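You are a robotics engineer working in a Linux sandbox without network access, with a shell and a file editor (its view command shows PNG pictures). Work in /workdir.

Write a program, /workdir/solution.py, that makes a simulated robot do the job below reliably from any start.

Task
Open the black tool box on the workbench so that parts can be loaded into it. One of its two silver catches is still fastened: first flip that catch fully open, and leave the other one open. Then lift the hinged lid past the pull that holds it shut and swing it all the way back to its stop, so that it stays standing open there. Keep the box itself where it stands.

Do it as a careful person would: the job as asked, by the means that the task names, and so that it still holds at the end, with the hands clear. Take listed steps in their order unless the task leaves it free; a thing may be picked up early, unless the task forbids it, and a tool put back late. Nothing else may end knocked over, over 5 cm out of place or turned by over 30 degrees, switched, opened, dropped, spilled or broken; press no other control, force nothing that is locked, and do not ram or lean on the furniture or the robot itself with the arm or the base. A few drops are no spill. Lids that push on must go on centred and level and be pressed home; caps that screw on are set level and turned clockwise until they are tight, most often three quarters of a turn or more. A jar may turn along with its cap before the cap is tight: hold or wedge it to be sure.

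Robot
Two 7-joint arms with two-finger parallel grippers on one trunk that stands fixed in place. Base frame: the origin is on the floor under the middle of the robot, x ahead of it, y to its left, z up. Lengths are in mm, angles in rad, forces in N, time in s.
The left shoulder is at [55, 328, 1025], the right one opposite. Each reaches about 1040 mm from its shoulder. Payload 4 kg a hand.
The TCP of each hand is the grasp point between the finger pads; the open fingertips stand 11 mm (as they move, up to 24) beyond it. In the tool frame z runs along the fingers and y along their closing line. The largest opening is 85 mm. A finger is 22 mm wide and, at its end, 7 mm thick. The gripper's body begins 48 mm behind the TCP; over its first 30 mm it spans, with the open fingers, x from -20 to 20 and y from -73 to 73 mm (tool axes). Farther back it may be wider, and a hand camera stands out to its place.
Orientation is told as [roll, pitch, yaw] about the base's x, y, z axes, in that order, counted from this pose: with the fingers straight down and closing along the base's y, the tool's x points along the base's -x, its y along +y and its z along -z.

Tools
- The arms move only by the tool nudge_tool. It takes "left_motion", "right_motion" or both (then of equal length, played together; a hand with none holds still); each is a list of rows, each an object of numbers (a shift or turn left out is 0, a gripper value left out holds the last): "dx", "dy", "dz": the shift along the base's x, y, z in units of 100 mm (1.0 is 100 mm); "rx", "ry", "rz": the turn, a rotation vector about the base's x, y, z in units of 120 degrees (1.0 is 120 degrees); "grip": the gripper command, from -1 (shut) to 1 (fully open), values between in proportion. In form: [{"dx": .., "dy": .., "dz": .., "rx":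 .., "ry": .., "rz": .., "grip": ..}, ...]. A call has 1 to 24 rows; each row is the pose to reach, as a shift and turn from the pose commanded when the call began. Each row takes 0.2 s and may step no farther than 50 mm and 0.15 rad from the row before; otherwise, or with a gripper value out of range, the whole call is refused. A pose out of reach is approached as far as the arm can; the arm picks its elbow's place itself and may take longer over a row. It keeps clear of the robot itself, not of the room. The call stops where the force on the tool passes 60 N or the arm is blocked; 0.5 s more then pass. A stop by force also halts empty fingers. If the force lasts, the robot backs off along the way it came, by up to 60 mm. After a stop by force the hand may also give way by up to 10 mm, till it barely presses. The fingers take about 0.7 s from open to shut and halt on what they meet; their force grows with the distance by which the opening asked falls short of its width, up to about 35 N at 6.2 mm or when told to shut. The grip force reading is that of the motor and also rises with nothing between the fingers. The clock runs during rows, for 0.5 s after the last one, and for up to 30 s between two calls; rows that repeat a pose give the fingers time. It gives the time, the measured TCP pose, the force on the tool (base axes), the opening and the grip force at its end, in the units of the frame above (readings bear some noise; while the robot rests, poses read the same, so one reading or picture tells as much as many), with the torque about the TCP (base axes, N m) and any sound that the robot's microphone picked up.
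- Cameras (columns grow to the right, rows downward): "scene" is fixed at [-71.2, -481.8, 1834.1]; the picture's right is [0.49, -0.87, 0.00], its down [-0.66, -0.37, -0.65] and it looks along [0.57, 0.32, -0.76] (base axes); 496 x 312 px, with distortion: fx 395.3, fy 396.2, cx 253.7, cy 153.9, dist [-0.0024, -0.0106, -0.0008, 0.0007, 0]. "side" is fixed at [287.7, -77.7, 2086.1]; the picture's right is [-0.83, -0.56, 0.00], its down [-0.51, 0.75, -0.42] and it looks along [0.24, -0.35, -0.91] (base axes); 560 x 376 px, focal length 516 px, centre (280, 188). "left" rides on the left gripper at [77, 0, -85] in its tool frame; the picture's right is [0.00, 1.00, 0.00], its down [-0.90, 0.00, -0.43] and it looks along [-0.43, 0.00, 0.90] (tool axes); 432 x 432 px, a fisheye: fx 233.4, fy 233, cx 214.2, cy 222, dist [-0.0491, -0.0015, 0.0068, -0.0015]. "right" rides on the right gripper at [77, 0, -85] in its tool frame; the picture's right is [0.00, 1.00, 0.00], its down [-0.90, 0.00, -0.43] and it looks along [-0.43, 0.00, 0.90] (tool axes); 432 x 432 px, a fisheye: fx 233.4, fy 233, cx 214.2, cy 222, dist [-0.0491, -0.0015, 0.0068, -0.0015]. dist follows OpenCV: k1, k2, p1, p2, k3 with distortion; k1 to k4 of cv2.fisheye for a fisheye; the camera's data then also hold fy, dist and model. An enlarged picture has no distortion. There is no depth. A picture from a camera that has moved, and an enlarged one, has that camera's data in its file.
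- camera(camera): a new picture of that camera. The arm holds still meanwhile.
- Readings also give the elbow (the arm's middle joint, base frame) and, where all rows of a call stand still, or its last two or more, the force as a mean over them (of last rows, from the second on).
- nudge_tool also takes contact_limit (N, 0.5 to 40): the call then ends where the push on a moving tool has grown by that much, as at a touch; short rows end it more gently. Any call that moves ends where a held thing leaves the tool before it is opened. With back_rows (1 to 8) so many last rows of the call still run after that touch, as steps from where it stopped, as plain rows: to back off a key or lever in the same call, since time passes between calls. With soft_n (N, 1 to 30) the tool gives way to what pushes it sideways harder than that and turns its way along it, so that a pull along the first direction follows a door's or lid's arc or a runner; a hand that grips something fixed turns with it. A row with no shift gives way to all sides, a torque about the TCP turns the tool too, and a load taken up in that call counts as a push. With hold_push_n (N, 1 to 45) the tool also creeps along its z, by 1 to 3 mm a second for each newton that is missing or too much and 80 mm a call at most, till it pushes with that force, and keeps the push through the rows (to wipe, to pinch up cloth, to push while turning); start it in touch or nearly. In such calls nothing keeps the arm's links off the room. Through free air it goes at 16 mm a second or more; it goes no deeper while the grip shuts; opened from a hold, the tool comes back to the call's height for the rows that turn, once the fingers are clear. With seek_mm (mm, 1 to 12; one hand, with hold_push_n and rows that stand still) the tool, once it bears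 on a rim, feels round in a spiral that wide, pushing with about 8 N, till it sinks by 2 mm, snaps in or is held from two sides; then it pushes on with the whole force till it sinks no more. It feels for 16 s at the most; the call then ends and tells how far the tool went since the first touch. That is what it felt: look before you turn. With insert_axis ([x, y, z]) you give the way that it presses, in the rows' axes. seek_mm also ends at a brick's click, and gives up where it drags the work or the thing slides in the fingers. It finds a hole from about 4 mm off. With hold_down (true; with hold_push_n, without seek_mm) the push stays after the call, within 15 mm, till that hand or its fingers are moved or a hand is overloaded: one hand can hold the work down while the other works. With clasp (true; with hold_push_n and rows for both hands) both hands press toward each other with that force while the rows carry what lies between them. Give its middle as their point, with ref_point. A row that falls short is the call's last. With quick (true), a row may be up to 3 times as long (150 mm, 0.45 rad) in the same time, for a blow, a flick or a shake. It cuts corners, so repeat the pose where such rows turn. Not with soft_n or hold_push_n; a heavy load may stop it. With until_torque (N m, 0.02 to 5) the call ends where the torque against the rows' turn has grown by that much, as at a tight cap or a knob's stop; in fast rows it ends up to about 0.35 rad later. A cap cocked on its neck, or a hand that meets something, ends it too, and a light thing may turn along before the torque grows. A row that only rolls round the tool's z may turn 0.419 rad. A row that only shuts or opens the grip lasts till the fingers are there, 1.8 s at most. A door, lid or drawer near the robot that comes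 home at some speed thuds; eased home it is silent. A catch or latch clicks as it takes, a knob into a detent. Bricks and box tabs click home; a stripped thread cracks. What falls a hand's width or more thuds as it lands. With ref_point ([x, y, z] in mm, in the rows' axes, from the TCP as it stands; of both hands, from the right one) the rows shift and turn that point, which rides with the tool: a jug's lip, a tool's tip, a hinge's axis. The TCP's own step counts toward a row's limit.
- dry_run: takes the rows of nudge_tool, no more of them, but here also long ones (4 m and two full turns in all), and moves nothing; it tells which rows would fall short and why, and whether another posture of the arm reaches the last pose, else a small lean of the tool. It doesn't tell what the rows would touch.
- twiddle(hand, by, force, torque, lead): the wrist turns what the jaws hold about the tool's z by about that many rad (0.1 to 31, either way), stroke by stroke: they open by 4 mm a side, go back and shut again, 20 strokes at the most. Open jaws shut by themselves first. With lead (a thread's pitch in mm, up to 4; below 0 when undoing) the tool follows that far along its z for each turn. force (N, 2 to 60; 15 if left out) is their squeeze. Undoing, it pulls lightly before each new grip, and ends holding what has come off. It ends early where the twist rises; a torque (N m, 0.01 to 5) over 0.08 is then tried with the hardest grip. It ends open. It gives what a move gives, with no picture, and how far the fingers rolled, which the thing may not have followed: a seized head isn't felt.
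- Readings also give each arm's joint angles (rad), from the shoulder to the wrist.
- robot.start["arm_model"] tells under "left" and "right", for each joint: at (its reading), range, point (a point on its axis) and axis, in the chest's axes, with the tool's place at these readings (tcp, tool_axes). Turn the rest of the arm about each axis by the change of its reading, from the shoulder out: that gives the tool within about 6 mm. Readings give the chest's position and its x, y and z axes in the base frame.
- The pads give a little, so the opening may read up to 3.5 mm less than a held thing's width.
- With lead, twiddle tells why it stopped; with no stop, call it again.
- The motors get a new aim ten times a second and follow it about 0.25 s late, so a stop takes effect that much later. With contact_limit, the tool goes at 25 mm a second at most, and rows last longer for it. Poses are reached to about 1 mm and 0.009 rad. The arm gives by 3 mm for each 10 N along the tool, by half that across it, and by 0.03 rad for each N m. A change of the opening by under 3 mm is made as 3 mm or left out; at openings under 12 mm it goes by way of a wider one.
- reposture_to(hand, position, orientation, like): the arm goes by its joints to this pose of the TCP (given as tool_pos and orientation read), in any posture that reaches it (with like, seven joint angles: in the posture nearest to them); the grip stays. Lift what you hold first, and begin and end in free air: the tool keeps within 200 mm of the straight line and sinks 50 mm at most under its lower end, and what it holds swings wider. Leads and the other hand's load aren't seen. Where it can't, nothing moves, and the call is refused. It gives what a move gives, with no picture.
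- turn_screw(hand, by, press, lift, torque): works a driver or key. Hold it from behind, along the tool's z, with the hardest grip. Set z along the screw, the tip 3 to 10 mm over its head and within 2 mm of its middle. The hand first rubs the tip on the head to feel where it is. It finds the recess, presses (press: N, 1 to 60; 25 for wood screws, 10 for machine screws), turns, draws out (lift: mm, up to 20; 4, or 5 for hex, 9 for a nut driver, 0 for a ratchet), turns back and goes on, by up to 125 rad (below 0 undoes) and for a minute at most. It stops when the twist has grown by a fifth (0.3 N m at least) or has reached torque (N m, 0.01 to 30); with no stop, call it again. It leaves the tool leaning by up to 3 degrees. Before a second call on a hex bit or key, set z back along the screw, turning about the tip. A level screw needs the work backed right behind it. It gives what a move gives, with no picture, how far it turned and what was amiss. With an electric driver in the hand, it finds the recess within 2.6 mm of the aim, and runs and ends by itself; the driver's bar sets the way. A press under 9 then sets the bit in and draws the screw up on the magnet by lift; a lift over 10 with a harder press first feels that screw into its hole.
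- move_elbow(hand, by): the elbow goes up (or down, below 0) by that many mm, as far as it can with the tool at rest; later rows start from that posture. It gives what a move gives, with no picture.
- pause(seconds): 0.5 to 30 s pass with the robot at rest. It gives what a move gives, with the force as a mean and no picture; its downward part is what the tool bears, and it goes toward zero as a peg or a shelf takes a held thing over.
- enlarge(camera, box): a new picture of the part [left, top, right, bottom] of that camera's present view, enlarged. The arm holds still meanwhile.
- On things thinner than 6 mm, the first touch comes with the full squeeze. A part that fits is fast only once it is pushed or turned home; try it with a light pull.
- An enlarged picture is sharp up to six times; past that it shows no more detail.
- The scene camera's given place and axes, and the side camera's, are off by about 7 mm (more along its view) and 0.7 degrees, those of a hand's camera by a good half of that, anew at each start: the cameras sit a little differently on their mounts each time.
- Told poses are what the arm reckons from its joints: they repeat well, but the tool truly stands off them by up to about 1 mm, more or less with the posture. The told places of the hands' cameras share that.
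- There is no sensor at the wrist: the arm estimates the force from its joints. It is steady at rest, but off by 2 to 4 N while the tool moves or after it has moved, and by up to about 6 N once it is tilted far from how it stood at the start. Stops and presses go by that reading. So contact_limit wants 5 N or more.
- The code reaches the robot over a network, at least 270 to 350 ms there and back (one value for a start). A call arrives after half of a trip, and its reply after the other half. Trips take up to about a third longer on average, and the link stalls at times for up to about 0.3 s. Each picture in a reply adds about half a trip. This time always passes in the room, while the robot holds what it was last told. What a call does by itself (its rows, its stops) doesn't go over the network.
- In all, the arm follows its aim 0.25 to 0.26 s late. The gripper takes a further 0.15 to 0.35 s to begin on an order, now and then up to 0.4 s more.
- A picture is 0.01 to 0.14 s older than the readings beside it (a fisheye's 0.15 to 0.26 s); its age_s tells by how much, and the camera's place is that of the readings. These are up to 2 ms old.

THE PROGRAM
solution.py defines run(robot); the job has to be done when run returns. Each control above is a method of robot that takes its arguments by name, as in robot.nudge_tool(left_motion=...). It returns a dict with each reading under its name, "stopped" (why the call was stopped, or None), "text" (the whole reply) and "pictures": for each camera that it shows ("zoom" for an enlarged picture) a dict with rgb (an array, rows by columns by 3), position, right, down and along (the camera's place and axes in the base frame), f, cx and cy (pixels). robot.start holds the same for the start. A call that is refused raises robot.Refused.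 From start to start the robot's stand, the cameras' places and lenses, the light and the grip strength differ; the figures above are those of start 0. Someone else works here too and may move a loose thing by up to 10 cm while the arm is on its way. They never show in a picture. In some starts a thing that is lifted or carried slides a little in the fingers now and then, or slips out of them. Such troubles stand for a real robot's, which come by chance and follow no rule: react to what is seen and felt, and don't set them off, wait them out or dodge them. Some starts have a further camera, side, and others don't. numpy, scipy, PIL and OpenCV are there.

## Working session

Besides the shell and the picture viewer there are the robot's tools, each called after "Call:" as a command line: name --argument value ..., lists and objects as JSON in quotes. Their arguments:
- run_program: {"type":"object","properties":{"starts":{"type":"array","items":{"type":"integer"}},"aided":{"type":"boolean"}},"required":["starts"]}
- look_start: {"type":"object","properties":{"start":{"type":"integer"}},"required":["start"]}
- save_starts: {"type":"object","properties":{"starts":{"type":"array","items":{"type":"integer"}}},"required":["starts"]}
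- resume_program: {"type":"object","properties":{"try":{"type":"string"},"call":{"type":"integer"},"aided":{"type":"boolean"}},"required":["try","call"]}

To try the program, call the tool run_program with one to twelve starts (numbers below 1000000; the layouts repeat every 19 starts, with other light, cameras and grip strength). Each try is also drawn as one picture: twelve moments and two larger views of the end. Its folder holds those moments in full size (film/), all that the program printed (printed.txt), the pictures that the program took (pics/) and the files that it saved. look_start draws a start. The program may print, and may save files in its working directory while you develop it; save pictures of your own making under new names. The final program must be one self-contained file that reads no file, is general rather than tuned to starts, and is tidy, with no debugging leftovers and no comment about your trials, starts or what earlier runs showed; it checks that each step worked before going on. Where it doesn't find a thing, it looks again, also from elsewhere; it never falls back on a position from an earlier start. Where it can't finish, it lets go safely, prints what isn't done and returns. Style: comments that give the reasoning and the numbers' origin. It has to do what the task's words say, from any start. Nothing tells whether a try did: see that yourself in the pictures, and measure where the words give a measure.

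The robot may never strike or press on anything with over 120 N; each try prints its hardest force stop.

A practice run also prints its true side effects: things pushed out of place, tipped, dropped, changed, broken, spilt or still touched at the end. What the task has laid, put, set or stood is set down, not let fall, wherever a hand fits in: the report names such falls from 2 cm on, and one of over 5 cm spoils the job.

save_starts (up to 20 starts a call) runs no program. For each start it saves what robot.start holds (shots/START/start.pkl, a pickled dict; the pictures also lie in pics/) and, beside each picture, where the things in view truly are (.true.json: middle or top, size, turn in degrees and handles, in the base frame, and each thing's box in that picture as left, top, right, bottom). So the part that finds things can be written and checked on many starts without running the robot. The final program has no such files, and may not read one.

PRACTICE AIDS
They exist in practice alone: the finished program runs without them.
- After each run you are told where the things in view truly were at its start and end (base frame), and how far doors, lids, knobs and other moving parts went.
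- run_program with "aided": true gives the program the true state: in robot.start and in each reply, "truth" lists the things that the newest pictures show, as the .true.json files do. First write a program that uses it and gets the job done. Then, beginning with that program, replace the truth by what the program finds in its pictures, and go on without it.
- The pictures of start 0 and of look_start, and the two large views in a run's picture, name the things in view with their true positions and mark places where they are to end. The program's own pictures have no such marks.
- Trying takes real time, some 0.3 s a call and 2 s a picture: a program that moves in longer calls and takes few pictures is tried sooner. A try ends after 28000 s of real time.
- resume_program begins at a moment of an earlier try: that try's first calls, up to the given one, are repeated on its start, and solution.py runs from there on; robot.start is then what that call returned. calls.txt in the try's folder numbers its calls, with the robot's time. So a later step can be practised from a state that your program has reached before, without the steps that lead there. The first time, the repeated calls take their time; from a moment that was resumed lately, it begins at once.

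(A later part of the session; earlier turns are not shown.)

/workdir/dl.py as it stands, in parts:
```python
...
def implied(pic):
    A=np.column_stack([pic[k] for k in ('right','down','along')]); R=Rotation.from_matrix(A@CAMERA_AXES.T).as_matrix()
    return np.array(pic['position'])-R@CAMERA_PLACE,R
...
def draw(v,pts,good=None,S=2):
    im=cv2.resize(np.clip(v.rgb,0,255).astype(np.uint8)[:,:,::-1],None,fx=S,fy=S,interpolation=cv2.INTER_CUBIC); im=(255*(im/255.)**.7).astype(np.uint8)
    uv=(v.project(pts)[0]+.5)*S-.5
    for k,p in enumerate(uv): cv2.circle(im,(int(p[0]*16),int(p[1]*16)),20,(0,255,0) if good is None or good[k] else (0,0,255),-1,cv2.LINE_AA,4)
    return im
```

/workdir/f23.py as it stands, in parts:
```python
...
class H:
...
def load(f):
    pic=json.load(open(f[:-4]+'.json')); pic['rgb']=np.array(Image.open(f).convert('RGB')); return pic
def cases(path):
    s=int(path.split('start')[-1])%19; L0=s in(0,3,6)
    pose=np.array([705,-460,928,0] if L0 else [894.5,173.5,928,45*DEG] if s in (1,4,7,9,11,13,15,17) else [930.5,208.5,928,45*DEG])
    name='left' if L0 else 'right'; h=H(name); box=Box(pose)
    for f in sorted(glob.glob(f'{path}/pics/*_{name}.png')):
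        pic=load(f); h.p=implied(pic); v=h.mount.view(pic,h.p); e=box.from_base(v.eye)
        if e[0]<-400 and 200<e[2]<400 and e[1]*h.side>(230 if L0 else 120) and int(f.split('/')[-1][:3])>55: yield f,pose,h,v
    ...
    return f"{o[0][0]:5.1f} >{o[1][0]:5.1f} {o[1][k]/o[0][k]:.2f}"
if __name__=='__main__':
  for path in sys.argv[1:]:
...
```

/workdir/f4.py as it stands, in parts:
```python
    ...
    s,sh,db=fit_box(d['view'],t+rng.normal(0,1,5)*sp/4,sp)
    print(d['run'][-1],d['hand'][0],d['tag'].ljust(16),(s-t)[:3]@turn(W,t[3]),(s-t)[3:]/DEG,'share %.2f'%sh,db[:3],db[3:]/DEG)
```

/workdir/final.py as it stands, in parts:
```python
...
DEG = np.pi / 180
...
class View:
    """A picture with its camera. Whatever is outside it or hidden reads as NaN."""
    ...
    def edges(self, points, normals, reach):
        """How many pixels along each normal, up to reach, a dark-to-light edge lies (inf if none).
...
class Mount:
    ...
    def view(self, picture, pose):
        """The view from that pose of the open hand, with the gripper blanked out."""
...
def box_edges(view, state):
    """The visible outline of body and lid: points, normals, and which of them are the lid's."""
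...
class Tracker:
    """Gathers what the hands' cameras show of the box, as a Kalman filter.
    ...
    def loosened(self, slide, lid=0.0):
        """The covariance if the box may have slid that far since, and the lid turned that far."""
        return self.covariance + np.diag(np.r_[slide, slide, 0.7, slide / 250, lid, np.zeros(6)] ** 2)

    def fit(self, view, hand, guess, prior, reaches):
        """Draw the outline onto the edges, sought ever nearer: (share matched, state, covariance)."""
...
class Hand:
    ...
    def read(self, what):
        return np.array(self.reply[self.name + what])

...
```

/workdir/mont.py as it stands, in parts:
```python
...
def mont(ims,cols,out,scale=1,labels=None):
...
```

Call:
run_program --starts '[28,29,30,31,32,33,38,44,57,60,79,82]'

```text
start 28: the program ran to its end; ended at 168 s after 61 calls; force stops 0; side effects: none; picture: runs/027_start28/film.png
truly, at the start (base frame, mm): tool box right catch middle [821.0, -58.0, 953.0], turned to -0.0 degrees (shut 0.0, open 90.0); tool box lid middle [820.0, 98.0, 970.0], turned to -0.0 degrees (shut 0.0, open 105.0); drill direction switch middle [437.0, 304.0, 964.0], slid to 4.0 (shut -4.0, open 4.0); cordless drill middle [439.0, 312.0, 936.0], turned 45.0 degrees; drill trigger middle [454.0, 327.0, 952.0], slid to -0.0 (shut 0.0, open 9.0); drill chuck middle [507.0, 380.0, 996.0], turned to -0.0 degrees (shut 0.0, open 360.0); tool box left catch middle [626.0, 63.0, 901.0], turned to 90.0 degrees (shut 0.0, open 90.0)
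truly, at the end (base frame, mm): tool box right catch middle [784.0, -97.0, 901.0], turned to 90.0 degrees (shut 0.0, open 90.0); tool box lid middle [943.0, 221.0, 1020.0], turned to 105.0 degrees (shut 0.0, open 105.0); tool box left catch middle [625.0, 61.0, 901.0], turned to 90.0 degrees (shut 0.0, open 90.0); drill direction switch middle [437.0, 304.0, 964.0], slid to 4.0 (shut -4.0, open 4.0); drill chuck middle [507.0, 380.0, 996.0], turned to -0.0 degrees (shut 0.0, open 360.0); drill trigger middle [454.0, 327.0, 952.0], slid to -0.0 (shut 0.0, open 9.0); cordless drill middle [439.0, 312.0, 936.0], turned 45.0 degrees; aluminium ruler middle [1022.0, -194.0, 801.0], turned -132.0 degrees; short video lamp middle [638.0, -680.0, 793.0], turned -135.0 degrees; tool box middle [820.0, 97.0, 865.0], turned -45.0 degrees
truly, parts that move: tool box right catch turns from 0 (shut) to 90 (open) degrees: -0 at the start, -0 to 90 on the way, 90 at the end; tool box lid turns from 0 (shut) to 105 (open) degrees: -0 at the start, -0 to 105 on the way, 105 at the end; drill direction switch slides from -4 (shut) to 4 (open) mm: 4 at the start, 4 to 4 on the way, 4 at the end; drill trigger slides from 0 (shut) to 9 (open) mm: -0 at the start, -0 to -0 on the way, -0 at the end; drill chuck turns from 0 (shut) to 360 (open) degrees: -0 at the start, -0 to -0 on the way, -0 at the end; tool box left catch turns from 0 (shut) to 90 (open) degrees: 90 at the start, 90 to 90 on the way, 90 at the end; spare bar clamp release tab turns from 0 (shut) to 18 (open) degrees: -0 at the start, -0 to -0 on the way, -0 at the end
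Done: both catches are open and the lid stands at 105 degrees.

start 29: the program ran to its end; ended at 175 s after 61 calls; force stops 0; side effects: none; picture: runs/027_start29/film.png
truly, at the start (base frame, mm): tool box right catch middle [857.0, -23.0, 953.0], turned to -0.0 degrees (shut 0.0, open 90.0); tool box lid middle [855.0, 134.0, 970.0], turned to -0.0 degrees (shut 0.0, open 105.0); drill direction switch middle [473.0, 340.0, 964.0], slid to 4.0 (shut -4.0, open 4.0); cordless drill middle [474.0, 347.0, 936.0], turned 45.0 degrees; drill trigger middle [490.0, 362.0, 952.0], slid to -0.0 (shut 0.0, open 9.0); drill chuck middle [542.0, 415.0, 996.0], turned to -0.0 degrees (shut 0.0, open 360.0)
truly, at the end (base frame, mm): tool box right catch middle [818.0, -62.0, 901.0], turned to 90.0 degrees (shut 0.0, open 90.0); tool box lid middle [979.0, 256.0, 1020.0], turned to 105.0 degrees (shut 0.0, open 105.0); tool box left catch middle [660.0, 97.0, 901.0], turned to 90.0 degrees (shut 0.0, open 90.0); drill direction switch middle [473.0, 340.0, 964.0], slid to 4.0 (shut -4.0, open 4.0); drill chuck middle [542.0, 415.0, 996.0], turned to -0.0 degrees (shut 0.0, open 360.0); drill trigger middle [490.0, 362.0, 952.0], slid to -0.0 (shut 0.0, open 9.0); cordless drill middle [474.0, 347.0, 936.0], turned 45.0 degrees; aluminium ruler middle [1057.0, -159.0, 801.0], turned -132.0 degrees; short video lamp middle [673.0, -645.0, 793.0], turned -135.0 degrees; tool box middle [855.0, 133.0, 865.0], turned -45.0 degrees
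truly, parts that move: tool box right catch turns from 0 (shut) to 90 (open) degrees: -0 at the start, -0 to 90 on the way, 90 at the end; tool box lid turns from 0 (shut) to 105 (open) degrees: -0 at the start, -0 to 105 on the way, 105 at the end; drill direction switch slides from -4 (shut) to 4 (open) mm: 4 at the start, 4 to 4 on the way, 4 at the end; drill trigger slides from 0 (shut) to 9 (open) mm: -0 at the start, -0 to -0 on the way, -0 at the end; drill chuck turns from 0 (shut) to 360 (open) degrees: -0 at the start, -0 to -0 on the way, -0 at the end; tool box left catch turns from 0 (shut) to 90 (open) degrees: 90 at the start, 90 to 90 on the way, 90 at the end; spare bar clamp release tab turns from 0 (shut) to 18 (open) degrees: -0 at the start, -0 to -0 on the way, -0 at the end
Done: both catches are open and the lid stands at 105 degrees.

start 30: the program ran to its end; ended at 167 s after 61 calls; force stops 0; side effects: none; picture: runs/027_start30/film.png
truly, at the start (base frame, mm): tool box right catch middle [821.0, -58.0, 953.0], turned to -0.0 degrees (shut 0.0, open 90.0); tool box lid middle [820.0, 98.0, 970.0], turned to -0.0 degrees (shut 0.0, open 105.0); drill direction switch middle [437.0, 305.0, 964.0], slid to 4.0 (shut -4.0, open 4.0); cordless drill middle [439.0, 312.0, 936.0], turned 45.0 degrees; drill trigger middle [454.0, 327.0, 952.0], slid to -0.0 (shut 0.0, open 9.0); drill chuck middle [507.0, 380.0, 996.0], turned to -0.0 degrees (shut 0.0, open 360.0)
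truly, at the end (base frame, mm): tool box right catch middle [785.0, -97.0, 901.0], turned to 90.0 degrees (shut 0.0, open 90.0); tool box lid middle [944.0, 222.0, 1020.0], turned to 105.0 degrees (shut 0.0, open 105.0); tool box left catch middle [626.0, 61.0, 901.0], turned to 90.0 degrees (shut 0.0, open 90.0); drill direction switch middle [437.0, 305.0, 964.0], slid to 4.0 (shut -4.0, open 4.0); drill chuck middle [507.0, 380.0, 996.0], turned to -0.0 degrees (shut 0.0, open 360.0); drill trigger middle [454.0, 327.0, 952.0], slid to -0.0 (shut 0.0, open 9.0); cordless drill middle [439.0, 312.0, 936.0], turned 45.0 degrees; aluminium ruler middle [1022.0, -194.0, 801.0], turned -132.0 degrees; short video lamp middle [638.0, -680.0, 793.0], turned -135.0 degrees; tool box middle [820.0, 98.0, 865.0], turned -45.0 degrees
truly, parts that move: tool box right catch turns from 0 (shut) to 90 (open) degrees: -0 at the start, -0 to 90 on the way, 90 at the end; tool box lid turns from 0 (shut) to 105 (open) degrees: -0 at the start, -0 to 105 on the way, 105 at the end; drill direction switch slides from -4 (shut) to 4 (open) mm: 4 at the start, 4 to 4 on the way, 4 at the end; drill trigger slides from 0 (shut) to 9 (open) mm: -0 at the start, -0 to -0 on the way, -0 at the end; drill chuck turns from 0 (shut) to 360 (open) degrees: -0 at the start, -0 to -0 on the way, -0 at the end; tool box left catch turns from 0 (shut) to 90 (open) degrees: 90 at the start, 90 to 90 on the way, 90 at the end; spare bar clamp release tab turns from 0 (shut) to 18 (open) degrees: -0 at the start, -0 to -0 on the way, -0 at the end
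Done: both catches are open and the lid stands at 105 degrees.

start 31: the program ran to its end; ended at 162 s after 61 calls; force stops 0; side effects: none; picture: runs/027_start31/film.png
truly, at the start (base frame, mm): tool box right catch middle [857.0, -23.0, 953.0], turned to -0.0 degrees (shut 0.0, open 90.0); tool box lid middle [855.0, 134.0, 970.0], turned to -0.0 degrees (shut 0.0, open 105.0); drill direction switch middle [473.0, 340.0, 964.0], slid to 4.0 (shut -4.0, open 4.0); cordless drill middle [474.0, 347.0, 936.0], turned 45.0 degrees; drill trigger middle [490.0, 362.0, 952.0], slid to -0.0 (shut 0.0, open 9.0); drill chuck middle [542.0, 415.0, 996.0], turned to -0.0 degrees (shut 0.0, open 360.0)
truly, at the end (base frame, mm): tool box right catch middle [818.0, -61.0, 901.0], turned to 90.0 degrees (shut 0.0, open 90.0); tool box lid middle [979.0, 256.0, 1020.0], turned to 105.0 degrees (shut 0.0, open 105.0); tool box left catch middle [660.0, 98.0, 901.0], turned to 90.0 degrees (shut 0.0, open 90.0); drill direction switch middle [473.0, 340.0, 964.0], slid to 4.0 (shut -4.0, open 4.0); drill chuck middle [542.0, 415.0, 996.0], turned to -0.0 degrees (shut 0.0, open 360.0); drill trigger middle [490.0, 362.0, 952.0], slid to -0.0 (shut 0.0, open 9.0); cordless drill middle [474.0, 347.0, 936.0], turned 45.0 degrees; aluminium ruler middle [1057.0, -159.0, 801.0], turned -132.0 degrees; short video lamp middle [673.0, -645.0, 793.0], turned -135.0 degrees; tool box middle [855.0, 133.0, 865.0], turned -45.0 degrees
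truly, parts that move: tool box right catch turns from 0 (shut) to 90 (open) degrees: -0 at the start, -0 to 90 on the way, 90 at the end; tool box lid turns from 0 (shut) to 105 (open) degrees: -0 at the start, -0 to 105 on the way, 105 at the end; drill direction switch slides from -4 (shut) to 4 (open) mm: 4 at the start, 4 to 4 on the way, 4 at the end; drill trigger slides from 0 (shut) to 9 (open) mm: -0 at the start, -0 to -0 on the way, -0 at the end; drill chuck turns from 0 (shut) to 360 (open) degrees: -0 at the start, -0 to -0 on the way, -0 at the end; tool box left catch turns from 0 (shut) to 90 (open) degrees: 90 at the start, 90 to 90 on the way, 90 at the end; spare bar clamp release tab turns from 0 (shut) to 18 (open) degrees: -0 at the start, -0 to -0 on the way, -0 at the end
Done: both catches are open and the lid stands at 105 degrees.

start 32: the program ran to its end; ended at 166 s after 61 calls; force stops 0; side effects: none; picture: runs/027_start32/film.png
truly, at the start (base frame, mm): tool box right catch middle [821.0, -58.0, 953.0], turned to -0.0 degrees (shut 0.0, open 90.0); tool box lid middle [820.0, 98.0, 970.0], turned to -0.0 degrees (shut 0.0, open 105.0); drill direction switch middle [437.0, 304.0, 964.0], slid to 4.0 (shut -4.0, open 4.0); cordless drill middle [439.0, 312.0, 936.0], turned 45.0 degrees; drill trigger middle [454.0, 327.0, 952.0], slid to -0.0 (shut 0.0, open 9.0); drill chuck middle [507.0, 380.0, 996.0], turned to -0.0 degrees (shut 0.0, open 360.0)
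truly, at the end (base frame, mm): tool box right catch middle [784.0, -97.0, 901.0], turned to 90.0 degrees (shut 0.0, open 90.0); tool box lid middle [944.0, 221.0, 1020.0], turned to 105.0 degrees (shut 0.0, open 105.0); tool box left catch middle [625.0, 61.0, 901.0], turned to 90.0 degrees (shut 0.0, open 90.0); drill direction switch middle [437.0, 304.0, 964.0], slid to 4.0 (shut -4.0, open 4.0); drill chuck middle [507.0, 380.0, 996.0], turned to -0.0 degrees (shut 0.0, open 360.0); drill trigger middle [454.0, 327.0, 952.0], slid to -0.0 (shut 0.0, open 9.0); cordless drill middle [439.0, 312.0, 936.0], turned 45.0 degrees; aluminium ruler middle [1022.0, -194.0, 801.0], turned -132.0 degrees; tool box middle [820.0, 98.0, 865.0], turned -45.0 degrees
truly, parts that move: tool box right catch turns from 0 (shut) to 90 (open) degrees: -0 at the start, -0 to 90 on the way, 90 at the end; tool box lid turns from 0 (shut) to 105 (open) degrees: -0 at the start, -0 to 105 on the way, 105 at the end; drill direction switch slides from -4 (shut) to 4 (open) mm: 4 at the start, 4 to 4 on the way, 4 at the end; drill trigger slides from 0 (shut) to 9 (open) mm: -0 at the start, -0 to -0 on the way, -0 at the end; drill chuck turns from 0 (shut) to 360 (open) degrees: -0 at the start, -0 to -0 on the way, -0 at the end; tool box left catch turns from 0 (shut) to 90 (open) degrees: 90 at the start, 90 to 90 on the way, 90 at the end; spare bar clamp release tab turns from 0 (shut) to 18 (open) degrees: -0 at the start, -0 to -0 on the way, -0 at the end
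Done: both catches are open and the lid stands at 105 degrees.

start 33: the program ran to its end; ended at 167 s after 61 calls; force stops 0; side effects: none; picture: runs/027_start33/film.png
truly, at the start (base frame, mm): tool box right catch middle [857.0, -23.0, 953.0], turned to -0.0 degrees (shut 0.0, open 90.0); tool box lid middle [855.0, 134.0, 970.0], turned to -0.0 degrees (shut 0.0, open 105.0); drill direction switch middle [473.0, 340.0, 964.0], slid to 4.0 (shut -4.0, open 4.0); cordless drill middle [474.0, 347.0, 936.0], turned 45.0 degrees; drill trigger middle [490.0, 362.0, 952.0], slid to -0.0 (shut 0.0, open 9.0); drill chuck middle [542.0, 415.0, 996.0], turned to -0.0 degrees (shut 0.0, open 360.0)
truly, at the end (base frame, mm): tool box right catch middle [818.0, -62.0, 901.0], turned to 90.0 degrees (shut 0.0, open 90.0); tool box lid middle [979.0, 256.0, 1020.0], turned to 105.0 degrees (shut 0.0, open 105.0); tool box left catch middle [660.0, 98.0, 901.0], turned to 90.0 degrees (shut 0.0, open 90.0); drill direction switch middle [473.0, 340.0, 964.0], slid to 4.0 (shut -4.0, open 4.0); drill chuck middle [542.0, 415.0, 996.0], turned to -0.0 degrees (shut 0.0, open 360.0); drill trigger middle [490.0, 362.0, 952.0], slid to -0.0 (shut 0.0, open 9.0); cordless drill middle [474.0, 347.0, 936.0], turned 45.0 degrees; aluminium ruler middle [1057.0, -159.0, 801.0], turned -132.0 degrees; short video lamp middle [673.0, -645.0, 793.0], turned -135.0 degrees; tool box middle [855.0, 133.0, 865.0], turned -45.0 degrees
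truly, parts that move: tool box right catch turns from 0 (shut) to 90 (open) degrees: -0 at the start, -0 to 90 on the way, 90 at the end; tool box lid turns from 0 (shut) to 105 (open) degrees: -0 at the start, -0 to 105 on the way, 105 at the end; drill direction switch slides from -4 (shut) to 4 (open) mm: 4 at the start, 4 to 4 on the way, 4 at the end; drill trigger slides from 0 (shut) to 9 (open) mm: -0 at the start, -0 to -0 on the way, -0 at the end; drill chuck turns from 0 (shut) to 360 (open) degrees: -0 at the start, -0 to -0 on the way, -0 at the end; tool box left catch turns from 0 (shut) to 90 (open) degrees: 90 at the start, 90 to 90 on the way, 90 at the end; spare bar clamp release tab turns from 0 (shut) to 18 (open) degrees: -0 at the start, -0 to -0 on the way, -0 at the end
Done: both catches are open and the lid stands at 106 degrees.

start 38: the program ran to its end; ended at 180 s after 61 calls; force stops 0; side effects: none; picture: runs/027_start38/film.png
truly, at the start (base frame, mm): tool box right catch middle [490.0, -572.0, 953.0], turned to -0.0 degrees (shut 0.0, open 90.0); tool box lid middle [599.0, -460.0, 970.0], turned to -0.0 degrees (shut 0.0, open 105.0); glue bottle cap middle [410.0, 350.0, 960.0], turned 90.0 degrees; wood glue bottle middle [410.0, 350.0, 875.0], turned 90.0 degrees; tool box left catch middle [437.0, -348.0, 901.0], turned to 90.0 degrees (shut 0.0, open 90.0)
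truly, at the end (base frame, mm): tool box right catch middle [436.0, -572.0, 901.0], turned to 90.0 degrees (shut 0.0, open 90.0); tool box lid middle [774.0, -460.0, 1020.0], turned to 105.0 degrees (shut 0.0, open 105.0); tool box left catch middle [436.0, -348.0, 901.0], turned to 90.0 degrees (shut 0.0, open 90.0); drill direction switch middle [475.0, -44.0, 964.0], slid to 4.0 (shut -4.0, open 4.0); cordless drill middle [481.0, -40.0, 936.0], turned 0.0 degrees; drill trigger middle [503.0, -40.0, 952.0], slid to -0.0 (shut 0.0, open 9.0); drill chuck middle [577.0, -40.0, 996.0], turned to -0.0 degrees (shut 0.0, open 360.0); drill battery middle [480.0, -40.0, 823.0], turned 0.0 degrees; hand brush middle [525.0, 100.0, 839.0], turned -180.0 degrees; tool box middle [600.0, -460.0, 865.0], turned -90.0 degrees
truly, parts that move: tool box right catch turns from 0 (shut) to 90 (open) degrees: -0 at the start, -0 to 90 on the way, 90 at the end; tool box lid turns from 0 (shut) to 105 (open) degrees: -0 at the start, -0 to 105 on the way, 105 at the end; tool box left catch turns from 0 (shut) to 90 (open) degrees: 90 at the start, 90 to 90 on the way, 90 at the end; spare bar clamp release tab turns from 0 (shut) to 18 (open) degrees: -0 at the start, -0 to -0 on the way, -0 at the end; drill direction switch slides from -4 (shut) to 4 (open) mm: 4 at the start, 4 to 4 on the way, 4 at the end; drill trigger slides from 0 (shut) to 9 (open) mm: -0 at the start, -0 to -0 on the way, -0 at the end; drill chuck turns from 0 (shut) to 360 (open) degrees: -0 at the start, -0 to -0 on the way, -0 at the end
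Done: both catches are open and the lid stands at 105 degrees.

start 44: the program ran to its end; ended at 172 s after 61 calls; force stops 0; side effects: none; picture: runs/027_start44/film.png
truly, at the start (base frame, mm): tool box right catch middle [489.0, -572.0, 953.0], turned to -0.0 degrees (shut 0.0, open 90.0); tool box lid middle [599.0, -460.0, 970.0], turned to -0.0 degrees (shut 0.0, open 105.0); glue bottle cap middle [410.0, 350.0, 960.0], turned 90.0 degrees; wood glue bottle middle [410.0, 350.0, 875.0], turned 90.0 degrees; wood scrap middle [454.0, 228.0, 808.0], turned 150.0 degrees; steel parts dish middle [470.0, 215.0, 816.0], turned 180.0 degrees; wood scrap middle [488.0, 227.0, 808.0], turned -160.0 degrees; wood scrap middle [455.0, 200.0, 808.0], turned -175.0 degrees; glue dish middle [540.0, 330.0, 813.0], turned 180.0 degrees; wood scrap middle [484.0, 199.0, 809.0], turned -105.0 degrees; hand brush middle [525.0, 100.0, 839.0], turned 180.0 degrees; glue cup middle [615.0, 370.0, 825.0], turned 180.0 degrees; tool box left catch middle [436.0, -348.0, 901.0], turned to 90.0 degrees (shut 0.0, open 90.0); drill direction switch middle [474.0, -44.0, 964.0], slid to 4.0 (shut -4.0, open 4.0); cordless drill middle [481.0, -40.0, 936.0], turned 0.0 degrees; drill trigger middle [502.0, -40.0, 952.0], slid to -0.0 (shut 0.0, open 9.0)
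truly, at the end (base frame, mm): tool box right catch middle [436.0, -573.0, 901.0], turned to 90.0 degrees (shut 0.0, open 90.0); tool box lid middle [774.0, -460.0, 1020.0], turned to 105.0 degrees (shut 0.0, open 105.0); tool box left catch middle [436.0, -349.0, 901.0], turned to 90.0 degrees (shut 0.0, open 90.0); drill direction switch middle [474.0, -44.0, 964.0], slid to 4.0 (shut -4.0, open 4.0); cordless drill middle [481.0, -40.0, 936.0], turned 0.0 degrees; drill chuck middle [577.0, -40.0, 996.0], turned to -0.0 degrees (shut 0.0, open 360.0); drill battery middle [480.0, -40.0, 823.0], turned 0.0 degrees; hand brush middle [525.0, 100.0, 839.0], turned 180.0 degrees; tool box middle [599.0, -461.0, 865.0], turned -90.0 degrees
truly, parts that move: tool box right catch turns from 0 (shut) to 90 (open) degrees: -0 at the start, -0 to 90 on the way, 90 at the end; tool box lid turns from 0 (shut) to 105 (open) degrees: -0 at the start, -0 to 105 on the way, 105 at the end; tool box left catch turns from 0 (shut) to 90 (open) degrees: 90 at the start, 90 to 90 on the way, 90 at the end; drill direction switch slides from -4 (shut) to 4 (open) mm: 4 at the start, 4 to 4 on the way, 4 at the end; drill trigger slides from 0 (shut) to 9 (open) mm: -0 at the start, -0 to -0 on the way, -0 at the end; spare bar clamp release tab turns from 0 (shut) to 18 (open) degrees: -0 at the start, -0 to -0 on the way, -0 at the end; drill chuck turns from 0 (shut) to 360 (open) degrees: -0 at the start, -0 to -0 on the way, -0 at the end
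Done: both catches are open and the lid stands at 105 degrees.

start 57: the program ran to its end; ended at 168 s after 55 calls; force stops 0; side effects: none; picture: runs/027_start57/film.png
truly, at the start (base frame, mm): tool box right catch middle [489.0, -572.0, 953.0], turned to -0.0 degrees (shut 0.0, open 90.0); tool box lid middle [599.0, -460.0, 970.0], turned to -0.0 degrees (shut 0.0, open 105.0); glue bottle cap middle [410.0, 350.0, 960.0], turned 90.0 degrees; wood glue bottle middle [410.0, 350.0, 875.0], turned 90.0 degrees; glue dish middle [540.0, 330.0, 813.0], turned 180.0 degrees; glue cup middle [615.0, 370.0, 825.0], turned 180.0 degrees; wood scrap middle [488.0, 227.0, 808.0], turned -160.0 degrees; wood scrap middle [454.0, 228.0, 808.0], turned 150.0 degrees; steel parts dish middle [470.0, 215.0, 816.0], turned 180.0 degrees; wood scrap middle [484.0, 199.0, 809.0], turned -105.0 degrees; wood scrap middle [455.0, 200.0, 808.0], turned -175.0 degrees; hand brush middle [525.0, 100.0, 839.0], turned 180.0 degrees; glue brush middle [660.0, 285.0, 806.0], turned -88.0 degrees; tool box left catch middle [436.0, -348.0, 901.0], turned to 90.0 degrees (shut 0.0, open 90.0); drill chuck middle [577.0, -40.0, 996.0], turned to -0.0 degrees (shut 0.0, open 360.0); drill direction switch middle [474.0, -44.0, 964.0], slid to 4.0 (shut -4.0, open 4.0)
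truly, at the end (base frame, mm): tool box right catch middle [436.0, -572.0, 901.0], turned to 90.0 degrees (shut 0.0, open 90.0); tool box lid middle [599.0, -460.0, 970.0], turned to -0.0 degrees (shut 0.0, open 105.0); tool box left catch middle [436.0, -348.0, 901.0], turned to 90.0 degrees (shut 0.0, open 90.0); cordless drill middle [481.0, -40.0, 936.0], turned 0.0 degrees; drill trigger middle [502.0, -40.0, 952.0], slid to -0.0 (shut 0.0, open 9.0); tool box middle [600.0, -460.0, 865.0], turned -90.0 degrees; drill chuck middle [577.0, -40.0, 996.0], turned to -0.0 degrees (shut 0.0, open 360.0); drill battery middle [480.0, -40.0, 823.0], turned 0.0 degrees
truly, parts that move: tool box right catch turns from 0 (shut) to 90 (open) degrees: -0 at the start, -0 to 90 on the way, 90 at the end; tool box lid turns from 0 (shut) to 105 (open) degrees: -0 at the start, -0 to -0 on the way, -0 at the end; tool box left catch turns from 0 (shut) to 90 (open) degrees: 90 at the start, 90 to 90 on the way, 90 at the end; drill chuck turns from 0 (shut) to 360 (open) degrees: -0 at the start, -0 to -0 on the way, -0 at the end; drill direction switch slides from -4 (shut) to 4 (open) mm: 4 at the start, 4 to 4 on the way, 4 at the end; spare bar clamp release tab turns from 0 (shut) to 18 (open) degrees: -0 at the start, -0 to -0 on the way, -0 at the end; drill trigger slides from 0 (shut) to 9 (open) mm: -0 at the start, -0 to -0 on the way, -0 at the end
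Not done: the catches are open, but the lid is still shut.

start 60: the program ran to its end; ended at 178 s after 61 calls; force stops 0; side effects: none; picture: runs/027_start60/film.png
truly, at the start (base frame, mm): tool box right catch middle [489.0, -572.0, 953.0], turned to -0.0 degrees (shut 0.0, open 90.0); tool box lid middle [599.0, -460.0, 970.0], turned to -0.0 degrees (shut 0.0, open 105.0); glue bottle cap middle [410.0, 350.0, 960.0], turned 90.0 degrees; wood glue bottle middle [410.0, 350.0, 875.0], turned 90.0 degrees; wood scrap middle [454.0, 228.0, 808.0], turned 150.0 degrees; steel parts dish middle [470.0, 215.0, 816.0], turned 180.0 degrees; wood scrap middle [488.0, 227.0, 808.0], turned -160.0 degrees; wood scrap middle [455.0, 200.0, 808.0], turned -175.0 degrees; glue dish middle [540.0, 330.0, 813.0], turned 180.0 degrees; wood scrap middle [484.0, 199.0, 809.0], turned -105.0 degrees; tool box left catch middle [436.0, -348.0, 901.0], turned to 90.0 degrees (shut 0.0, open 90.0); hand brush middle [525.0, 100.0, 839.0], turned 180.0 degrees; glue cup middle [615.0, 370.0, 825.0], turned 180.0 degrees; drill direction switch middle [474.0, -44.0, 964.0], slid to 4.0 (shut -4.0, open 4.0); cordless drill middle [481.0, -40.0, 936.0], turned 0.0 degrees; drill trigger middle [502.0, -40.0, 952.0], slid to -0.0 (shut 0.0, open 9.0)
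truly, at the end (base frame, mm): tool box right catch middle [436.0, -572.0, 901.0], turned to 90.0 degrees (shut 0.0, open 90.0); tool box lid middle [774.0, -460.0, 1020.0], turned to 105.0 degrees (shut 0.0, open 105.0); tool box left catch middle [436.0, -348.0, 901.0], turned to 90.0 degrees (shut 0.0, open 90.0); drill direction switch middle [474.0, -44.0, 964.0], slid to 4.0 (shut -4.0, open 4.0); cordless drill middle [481.0, -40.0, 936.0], turned 0.0 degrees; drill trigger middle [502.0, -40.0, 952.0], slid to -0.0 (shut 0.0, open 9.0); drill chuck middle [577.0, -40.0, 996.0], turned to -0.0 degrees (shut 0.0, open 360.0); drill battery middle [480.0, -40.0, 823.0], turned 0.0 degrees; hand brush middle [525.0, 100.0, 839.0], turned 180.0 degrees; tool box middle [600.0, -460.0, 865.0], turned -90.0 degrees
truly, parts that move: tool box right catch turns from 0 (shut) to 90 (open) degrees: -0 at the start, -0 to 90 on the way, 90 at the end; tool box lid turns from 0 (shut) to 105 (open) degrees: -0 at the start, -0 to 105 on the way, 105 at the end; tool box left catch turns from 0 (shut) to 90 (open) degrees: 90 at the start, 90 to 90 on the way, 90 at the end; drill direction switch slides from -4 (shut) to 4 (open) mm: 4 at the start, 4 to 4 on the way, 4 at the end; drill trigger slides from 0 (shut) to 9 (open) mm: -0 at the start, -0 to -0 on the way, -0 at the end; spare bar clamp release tab turns from 0 (shut) to 18 (open) degrees: -0 at the start, -0 to -0 on the way, -0 at the end; drill chuck turns from 0 (shut) to 360 (open) degrees: -0 at the start, -0 to -0 on the way, -0 at the end
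Done: both catches are open and the lid stands at 106 degrees.

start 79: the program ran to its end; ended at 166 s after 61 calls; force stops 0; side effects: none; picture: runs/027_start79/film.png
truly, at the start (base frame, mm): tool box right catch middle [489.0, -572.0, 953.0], turned to -0.0 degrees (shut 0.0, open 90.0); tool box lid middle [599.0, -460.0, 970.0], turned to -0.0 degrees (shut 0.0, open 105.0); glue bottle cap middle [410.0, 350.0, 960.0], turned 90.0 degrees; wood glue bottle middle [410.0, 350.0, 875.0], turned 90.0 degrees; wood scrap middle [454.0, 228.0, 808.0], turned 150.0 degrees; steel parts dish middle [470.0, 215.0, 816.0], turned 180.0 degrees; wood scrap middle [488.0, 227.0, 808.0], turned -160.0 degrees; wood scrap middle [455.0, 200.0, 808.0], turned -175.0 degrees; glue dish middle [540.0, 330.0, 813.0], turned 180.0 degrees; wood scrap middle [484.0, 199.0, 809.0], turned -105.0 degrees; tool box left catch middle [436.0, -348.0, 901.0], turned to 90.0 degrees (shut 0.0, open 90.0); hand brush middle [525.0, 100.0, 839.0], turned 180.0 degrees; glue cup middle [615.0, 370.0, 825.0], turned 180.0 degrees; drill direction switch middle [474.0, -44.0, 964.0], slid to 4.0 (shut -4.0, open 4.0); cordless drill middle [481.0, -40.0, 936.0], turned 0.0 degrees; drill trigger middle [502.0, -40.0, 952.0], slid to -0.0 (shut 0.0, open 9.0)
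truly, at the end (base frame, mm): tool box right catch middle [436.0, -572.0, 901.0], turned to 90.0 degrees (shut 0.0, open 90.0); tool box lid middle [775.0, -460.0, 1020.0], turned to 105.0 degrees (shut 0.0, open 105.0); tool box left catch middle [437.0, -348.0, 901.0], turned to 90.0 degrees (shut 0.0, open 90.0); drill direction switch middle [474.0, -44.0, 964.0], slid to 4.0 (shut -4.0, open 4.0); cordless drill middle [481.0, -40.0, 936.0], turned 0.0 degrees; drill trigger middle [502.0, -40.0, 952.0], slid to -0.0 (shut 0.0, open 9.0); drill chuck middle [577.0, -40.0, 996.0], turned to -0.0 degrees (shut 0.0, open 360.0); drill battery middle [480.0, -40.0, 823.0], turned 0.0 degrees; hand brush middle [525.0, 100.0, 839.0], turned 180.0 degrees; tool box middle [600.0, -460.0, 865.0], turned -90.0 degrees
truly, parts that move: tool box right catch turns from 0 (shut) to 90 (open) degrees: -0 at the start, -0 to 90 on the way, 90 at the end; tool box lid turns from 0 (shut) to 105 (open) degrees: -0 at the start, -0 to 105 on the way, 105 at the end; tool box left catch turns from 0 (shut) to 90 (open) degrees: 90 at the start, 90 to 90 on the way, 90 at the end; drill direction switch slides from -4 (shut) to 4 (open) mm: 4 at the start, 4 to 4 on the way, 4 at the end; drill trigger slides from 0 (shut) to 9 (open) mm: -0 at the start, -0 to -0 on the way, -0 at the end; spare bar clamp release tab turns from 0 (shut) to 18 (open) degrees: -0 at the start, -0 to -0 on the way, -0 at the end; drill chuck turns from 0 (shut) to 360 (open) degrees: -0 at the start, -0 to -0 on the way, -0 at the end
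Done: both catches are open and the lid stands at 105 degrees.

start 82: the program ran to its end; ended at 181 s after 61 calls; force stops 0; side effects: none; picture: runs/027_start82/film.png
truly, at the start (base frame, mm): tool box right catch middle [489.0, -572.0, 953.0], turned to -0.0 degrees (shut 0.0, open 90.0); tool box lid middle [599.0, -460.0, 970.0], turned to -0.0 degrees (shut 0.0, open 105.0); glue bottle cap middle [410.0, 350.0, 960.0], turned 90.0 degrees; wood glue bottle middle [410.0, 350.0, 875.0], turned 90.0 degrees; wood scrap middle [454.0, 228.0, 808.0], turned 150.0 degrees; steel parts dish middle [470.0, 215.0, 816.0], turned 180.0 degrees; wood scrap middle [488.0, 227.0, 808.0], turned -160.0 degrees; wood scrap middle [455.0, 200.0, 808.0], turned -175.0 degrees; glue dish middle [540.0, 330.0, 813.0], turned 180.0 degrees; wood scrap middle [484.0, 199.0, 809.0], turned -105.0 degrees; hand brush middle [525.0, 100.0, 839.0], turned 180.0 degrees; glue cup middle [615.0, 370.0, 825.0], turned 180.0 degrees; tool box left catch middle [436.0, -348.0, 901.0], turned to 90.0 degrees (shut 0.0, open 90.0); drill direction switch middle [474.0, -44.0, 964.0], slid to 4.0 (shut -4.0, open 4.0); cordless drill middle [481.0, -40.0, 936.0], turned 0.0 degrees; drill trigger middle [502.0, -40.0, 952.0], slid to -0.0 (shut 0.0, open 9.0)
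truly, at the end (base frame, mm): tool box right catch middle [436.0, -572.0, 901.0], turned to 90.0 degrees (shut 0.0, open 90.0); tool box lid middle [774.0, -460.0, 1020.0], turned to 105.0 degrees (shut 0.0, open 105.0); tool box left catch middle [436.0, -348.0, 901.0], turned to 90.0 degrees (shut 0.0, open 90.0); drill direction switch middle [474.0, -44.0, 964.0], slid to 4.0 (shut -4.0, open 4.0); cordless drill middle [481.0, -40.0, 936.0], turned 0.0 degrees; drill trigger middle [502.0, -40.0, 952.0], slid to -0.0 (shut 0.0, open 9.0); drill chuck middle [577.0, -40.0, 996.0], turned to -0.0 degrees (shut 0.0, open 360.0); drill battery middle [480.0, -40.0, 823.0], turned 0.0 degrees; hand brush middle [525.0, 100.0, 839.0], turned 180.0 degrees; tool box middle [600.0, -460.0, 865.0], turned -90.0 degrees
truly, parts that move: tool box right catch turns from 0 (shut) to 90 (open) degrees: -0 at the start, -0 to 90 on the way, 90 at the end; tool box lid turns from 0 (shut) to 105 (open) degrees: -0 at the start, -0 to 105 on the way, 105 at the end; tool box left catch turns from 0 (shut) to 90 (open) degrees: 90 at the start, 90 to 90 on the way, 90 at the end; drill direction switch slides from -4 (shut) to 4 (open) mm: 4 at the start, 4 to 4 on the way, 4 at the end; drill trigger slides from 0 (shut) to 9 (open) mm: -0 at the start, -0 to -0 on the way, -0 at the end; spare bar clamp release tab turns from 0 (shut) to 18 (open) degrees: -0 at the start, -0 to -0 on the way, -0 at the end; drill chuck turns from 0 (shut) to 360 (open) degrees: -0 at the start, -0 to -0 on the way, -0 at the end
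Done: both catches are open and the lid stands at 105 degrees.
```

```bash
cd /workdir && cat runs/027_start57/calls.txt | tr '\n' ';'; echo; ls runs/027_start57/pics | grep png | tr '\n' ' '; cat mont.py; cat dl.py
```

```text
1 4.1 s nudge_tool;2 5.1 s nudge_tool;3 5.4 s camera;4 5.8 s camera;5 22.3 s reposture_to;6 22.6 s camera;7 30.5 s reposture_to;8 31.5 s nudge_tool;9 31.8 s camera;10 36.7 s nudge_tool;11 37.0 s camera;12 41.4 s nudge_tool;13 41.7 s camera;14 43.4 s nudge_tool;15 45.4 s nudge_tool;16 47.8 s nudge_tool;17 49.8 s nudge_tool;18 55.4 s nudge_tool;19 58.8 s nudge_tool;20 60.2 s nudge_tool;21 62.0 s nudge_tool;22 64.1 s nudge_tool;23 66.1 s nudge_tool;24 68.7 s nudge_tool;25 72.8 s reposture_to;26 73.1 s camera;27 80.2 s reposture_to;28 85.8 s reposture_to;29 86.1 s camera;30 87.8 s nudge_tool;31 88.1 s camera;32 94.7 s reposture_to;33 98.3 s reposture_to;34 98.7 s camera;35 106.0 s reposture_to;36 111.9 s reposture_to;37 112.2 s camera;38 114.0 s nudge_tool;39 114.3 s camera;40 120.8 s reposture_to;41 124.4 s reposture_to;42 124.7 s camera;43 132.6 s reposture_to;44 138.3 s reposture_to;45 138.6 s camera;46 140.5 s nudge_tool;47 140.8 s camera;48 147.4 s reposture_to;49 151.1 s reposture_to;50 151.4 s camera;51 159.3 s reposture_to;52 164.9 s reposture_to;53 165.2 s camera;54 167.1 s nudge_tool;55 167.4 s camera;
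000_left.png 000_right.png 000_scene.png 000_side.png 004_scene.png 005_side.png 008_right.png 012_right.png 015_right.png 017_right.png 035_right.png 040_right.png 042_left.png 046_right.png 051_right.png 053_left.png 057_right.png 061_right.png 064_left.png 068_right.png 072_right.png 074_left.png import cv2,numpy as np,sys
def mont(ims,cols,out,scale=1,labels=None):
    h=max(i.shape[0] for i in ims);w=max(i.shape[1] for i in ims)
    rows=(len(ims)+cols-1)//cols
    M=np.zeros((rows*h,cols*w,3),np.uint8)
    for k,i in enumerate(ims):
        i=i.copy()
        if i.ndim==2: i=cv2.cvtColor(i,cv2.COLOR_GRAY2BGR)
        if labels: cv2.putText(i,str(labels[k]),(5,18),0,0.6,(0,255,255),2)
        M[k//cols*h:k//cols*h+i.shape[0],k%cols*w:k%cols*w+i.shape[1]]=i
    if scale!=1: M=cv2.resize(M,None,fx=scale,fy=scale,interpolation=cv2.INTER_CUBIC if scale>1 else cv2.INTER_AREA)
    cv2.imwrite(out,M)
import pickle,glob
np.set_printoptions(precision=2,suppress=True,linewidth=200)
from mont import mont
def things(r):
    t = r['truth']
    if isinstance(t, dict): t = t.get('things', t)
    return {x['name']: x for x in t}
def tstate(r):
    T=things(r)
    if 'tool box lid' not in T: return None
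    L = T['tool box lid']; a = L['axis']
    return np.array([*L['pivot'], np.arctan2(-a[0], a[1]), L['now']*DEG])
def implied(pic):
    A=np.column_stack([pic[k] for k in ('right','down','along')]); R=Rotation.from_matrix(A@CAMERA_AXES.T).as_matrix()
    return np.array(pic['position'])-R@CAMERA_PLACE,R
def loadrun(path,skip=('ajar',)):
    D=pickle.load(open(path+'/dump.pkl','rb')); out=[]
    for h in SIDE:
        M=Mount(); M.learn(D[0]['reply']['pictures'][h])
        ds=[d for d in D if d['cam']==h and not (d['tag'] in skip and h==[e['cam'] for e in D if e['tag']=='lip_mid'][0])]
        for d in ds[:4]: M.learn(d['reply']['pictures'][h])
        for d in ds:
            pic=d['reply']['pictures'][h]; v=View(pic); M.place(v,implied(pic))
            out.append(dict(view=v,tag=d['tag'],hand=h,truth=tstate(d['reply']),run=path,pic=pic,pose=d.get('pose'),mount=M.error.copy(),T=things(d['reply'])))
    return out
def draw(v,pts,good=None,S=2):
    im=cv2.resize(np.clip(v.rgb,0,255).astype(np.uint8)[:,:,::-1],None,fx=S,fy=S,interpolation=cv2.INTER_CUBIC); im=(255*(im/255.)**.7).astype(np.uint8)
    uv=(v.project(pts)[0]+.5)*S-.5
    for k,p in enumerate(uv): cv2.circle(im,(int(p[0]*16),int(p[1]*16)),20,(0,255,0) if good is None or good[k] else (0,0,255),-1,cv2.LINE_AA,4)
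    return im
```

View /workdir/runs/027_start57/film.png

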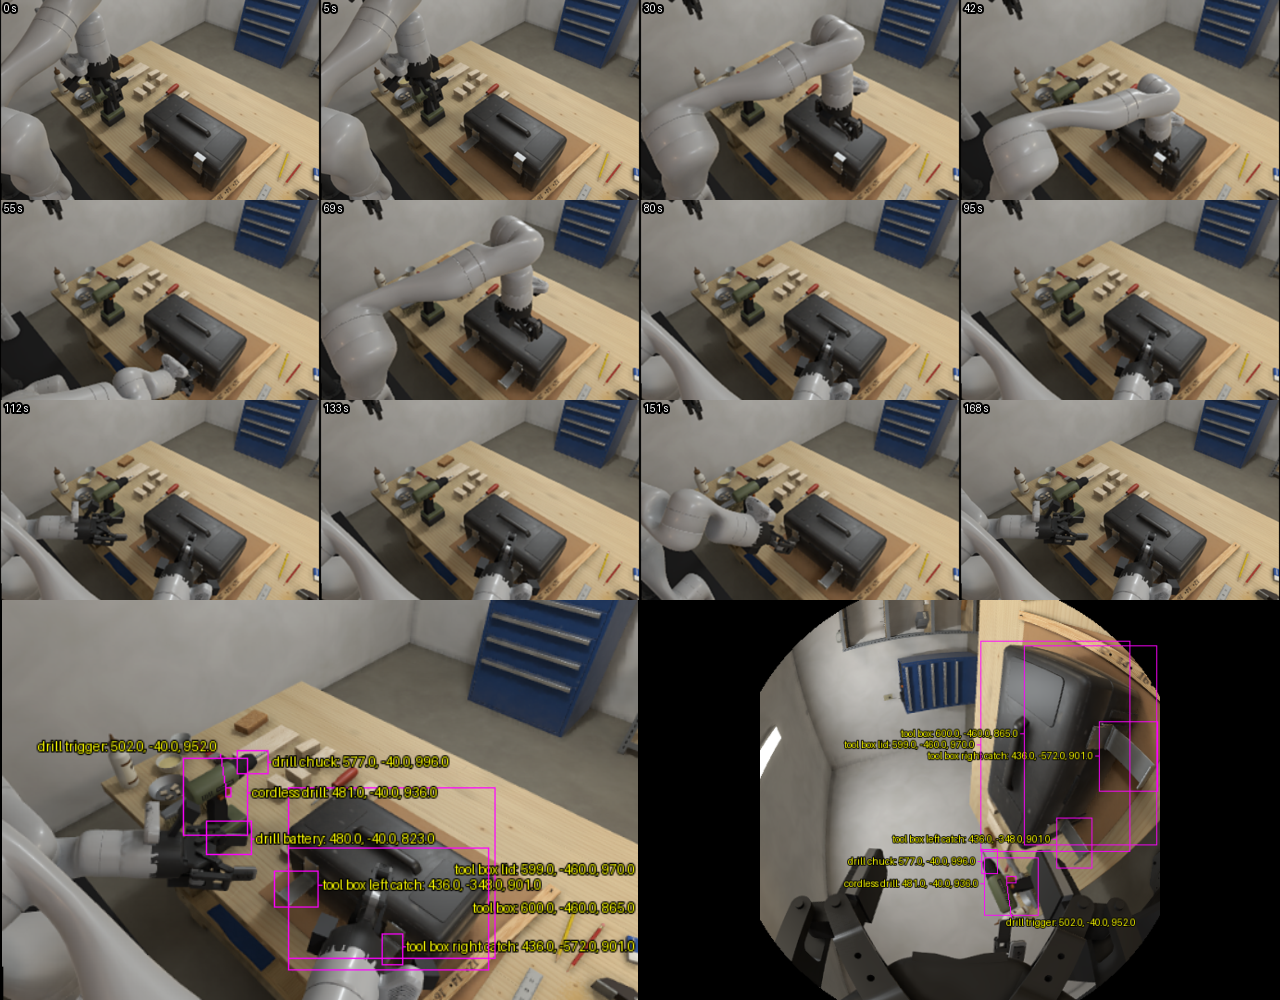

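```bash
cd /workdir && cat > f29.py <<'E'
exec(open('f23.py').read().split("if __name__")[0])
path=sys.argv[1]; pose=np.array([705.5,-460,928,0]); ims=[]
for name in ('left','right'):
  h=H(name)
  for f in sorted(glob.glob(f'{path}/pics/*_{name}.png')):
    pic=load(f); h.p=implied(pic); v=h.mount.view(pic,h.p)
    print(f[-14:],'mount',h.mount.error[:3],h.mount.error[3:]/DEG,end=' ')
    if f.endswith('000_%s.png'%name): print(); 
    else:
        T=Tracker(pose); T.covariance[:4,:4]/=900
        sh,st,_=T.fit(v,h,T.state,T.loosened(1),(6,4,3,2)); print('share %.2f'%sh,st[:3],st[5:]/DEG)
    if name=='left' and len(ims)<4:
        if ims:
            p,n,_=box_edges(v,st); off,_=v.edges(p,n,2); ims.append(draw(View(pic),p[:0]) if 0 else draw(v,p,np.abs(off)<1.5,1.5))
        else: ims.append(cv2.resize(pic['rgb'][:,:,::-1],None,fx=1.5,fy=1.5))
mont(ims[:2]+[cv2.resize(cv2.imread(f'{path}/pics/042_left.png'),None,fx=1.5,fy=1.5)],3,'v/a57.png')
E
python3 f29.py runs/027_start57 2>&1 | grep -v Warn
```

```text
s/000_left.png mount [ 5.88 10.58  8.93] [-0.17  0.15 -0.06] 
s/042_left.png mount [ 5.4  10.36  9.26] [-0.19  0.14 -0.04] share 0.56 [ 706.23 -459.73  928.83] [-0.05 -0.71 -0.15  0.    0.    0.  ]
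s/053_left.png mount [ 5.39 10.35  9.28] [-0.19  0.14 -0.04] share 0.55 [ 706.07 -459.62  928.9 ] [-0.06 -0.7  -0.13  0.    0.    0.  ]
s/064_left.png mount [ 5.38 10.35  9.28] [-0.19  0.14 -0.04] share 0.53 [ 706.1  -459.65  928.95] [-0.03 -0.72 -0.14  0.    0.    0.  ]
s/074_left.png mount [ 5.44 10.38  9.33] [-0.19  0.14 -0.06] share 0.55 [ 706.14 -459.62  928.92] [-0.06 -0.73 -0.13  0.    0.    0.  ]
/000_right.png mount [ 1.19 -0.2   5.41] [ 0.13  0.06 -0.1 ] 
/008_right.png mount [ 1.21 -0.2   5.32] [ 0.15  0.06 -0.1 ] share 0.86 [ 705.69 -460.09  928.69] [ 0.    0.    0.    0.04 -0.29 -0.13]
/012_right.png mount [ 1.2  -0.2   5.32] [ 0.15  0.06 -0.1 ] share 0.85 [ 706.56 -460.58  928.02] [ 0.    0.    0.    0.01 -0.36 -0.22]
/015_right.png mount [ 1.19 -0.2   5.34] [ 0.15  0.06 -0.1 ] share 0.88 [ 706.34 -460.38  928.58] [ 0.    0.    0.    0.02 -0.4  -0.18]
/017_right.png mount [ 1.17 -0.19  5.34] [ 0.14  0.06 -0.1 ] share 0.88 [ 705.39 -460.65  928.29] [ 0.    0.    0.    0.18 -0.06 -0.24]
/035_right.png mount [ 1.17 -0.2   5.34] [ 0.15  0.06 -0.1 ] share 0.89 [ 705.42 -460.18  928.83] [ 0.    0.    0.    0.09 -0.22 -0.13]
/040_right.png mount [ 1.13 -0.19  5.4 ] [ 0.13  0.05 -0.1 ] share 0.77 [ 705.37 -460.48  928.33] [ 0.    0.    0.   -0.06 -0.17  0.02]
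/046_right.png mount [ 1.13 -0.18  5.41] [ 0.13  0.05 -0.1 ] share 0.89 [ 705.47 -460.2   928.74] [ 0.    0.    0.    0.07 -0.23 -0.14]
/051_right.png mount [ 1.13 -0.18  5.39] [ 0.13  0.05 -0.1 ] share 0.78 [ 705.39 -460.47  928.26] [ 0.    0.    0.   -0.04 -0.19  0.02]
/057_right.png mount [ 1.13 -0.18  5.39] [ 0.13  0.05 -0.1 ] share 0.89 [ 705.25 -460.18  928.79] [ 0.    0.    0.    0.07 -0.17 -0.13]
/061_right.png mount [ 1.13 -0.18  5.41] [ 0.12  0.05 -0.1 ] share 0.80 [ 705.22 -460.59  928.33] [ 0.    0.    0.   -0.   -0.18  0.03]
/068_right.png mount [ 1.12 -0.18  5.4 ] [ 0.12  0.05 -0.1 ] share 0.88 [ 705.35 -460.25  928.69] [ 0.    0.    0.    0.11 -0.17 -0.18]
/072_right.png mount [ 1.12 -0.16  5.41] [ 0.12  0.05 -0.1 ] share 0.77 [ 705.27 -460.51  928.3 ] [ 0.    0.    0.   -0.01 -0.2   0.01]
```

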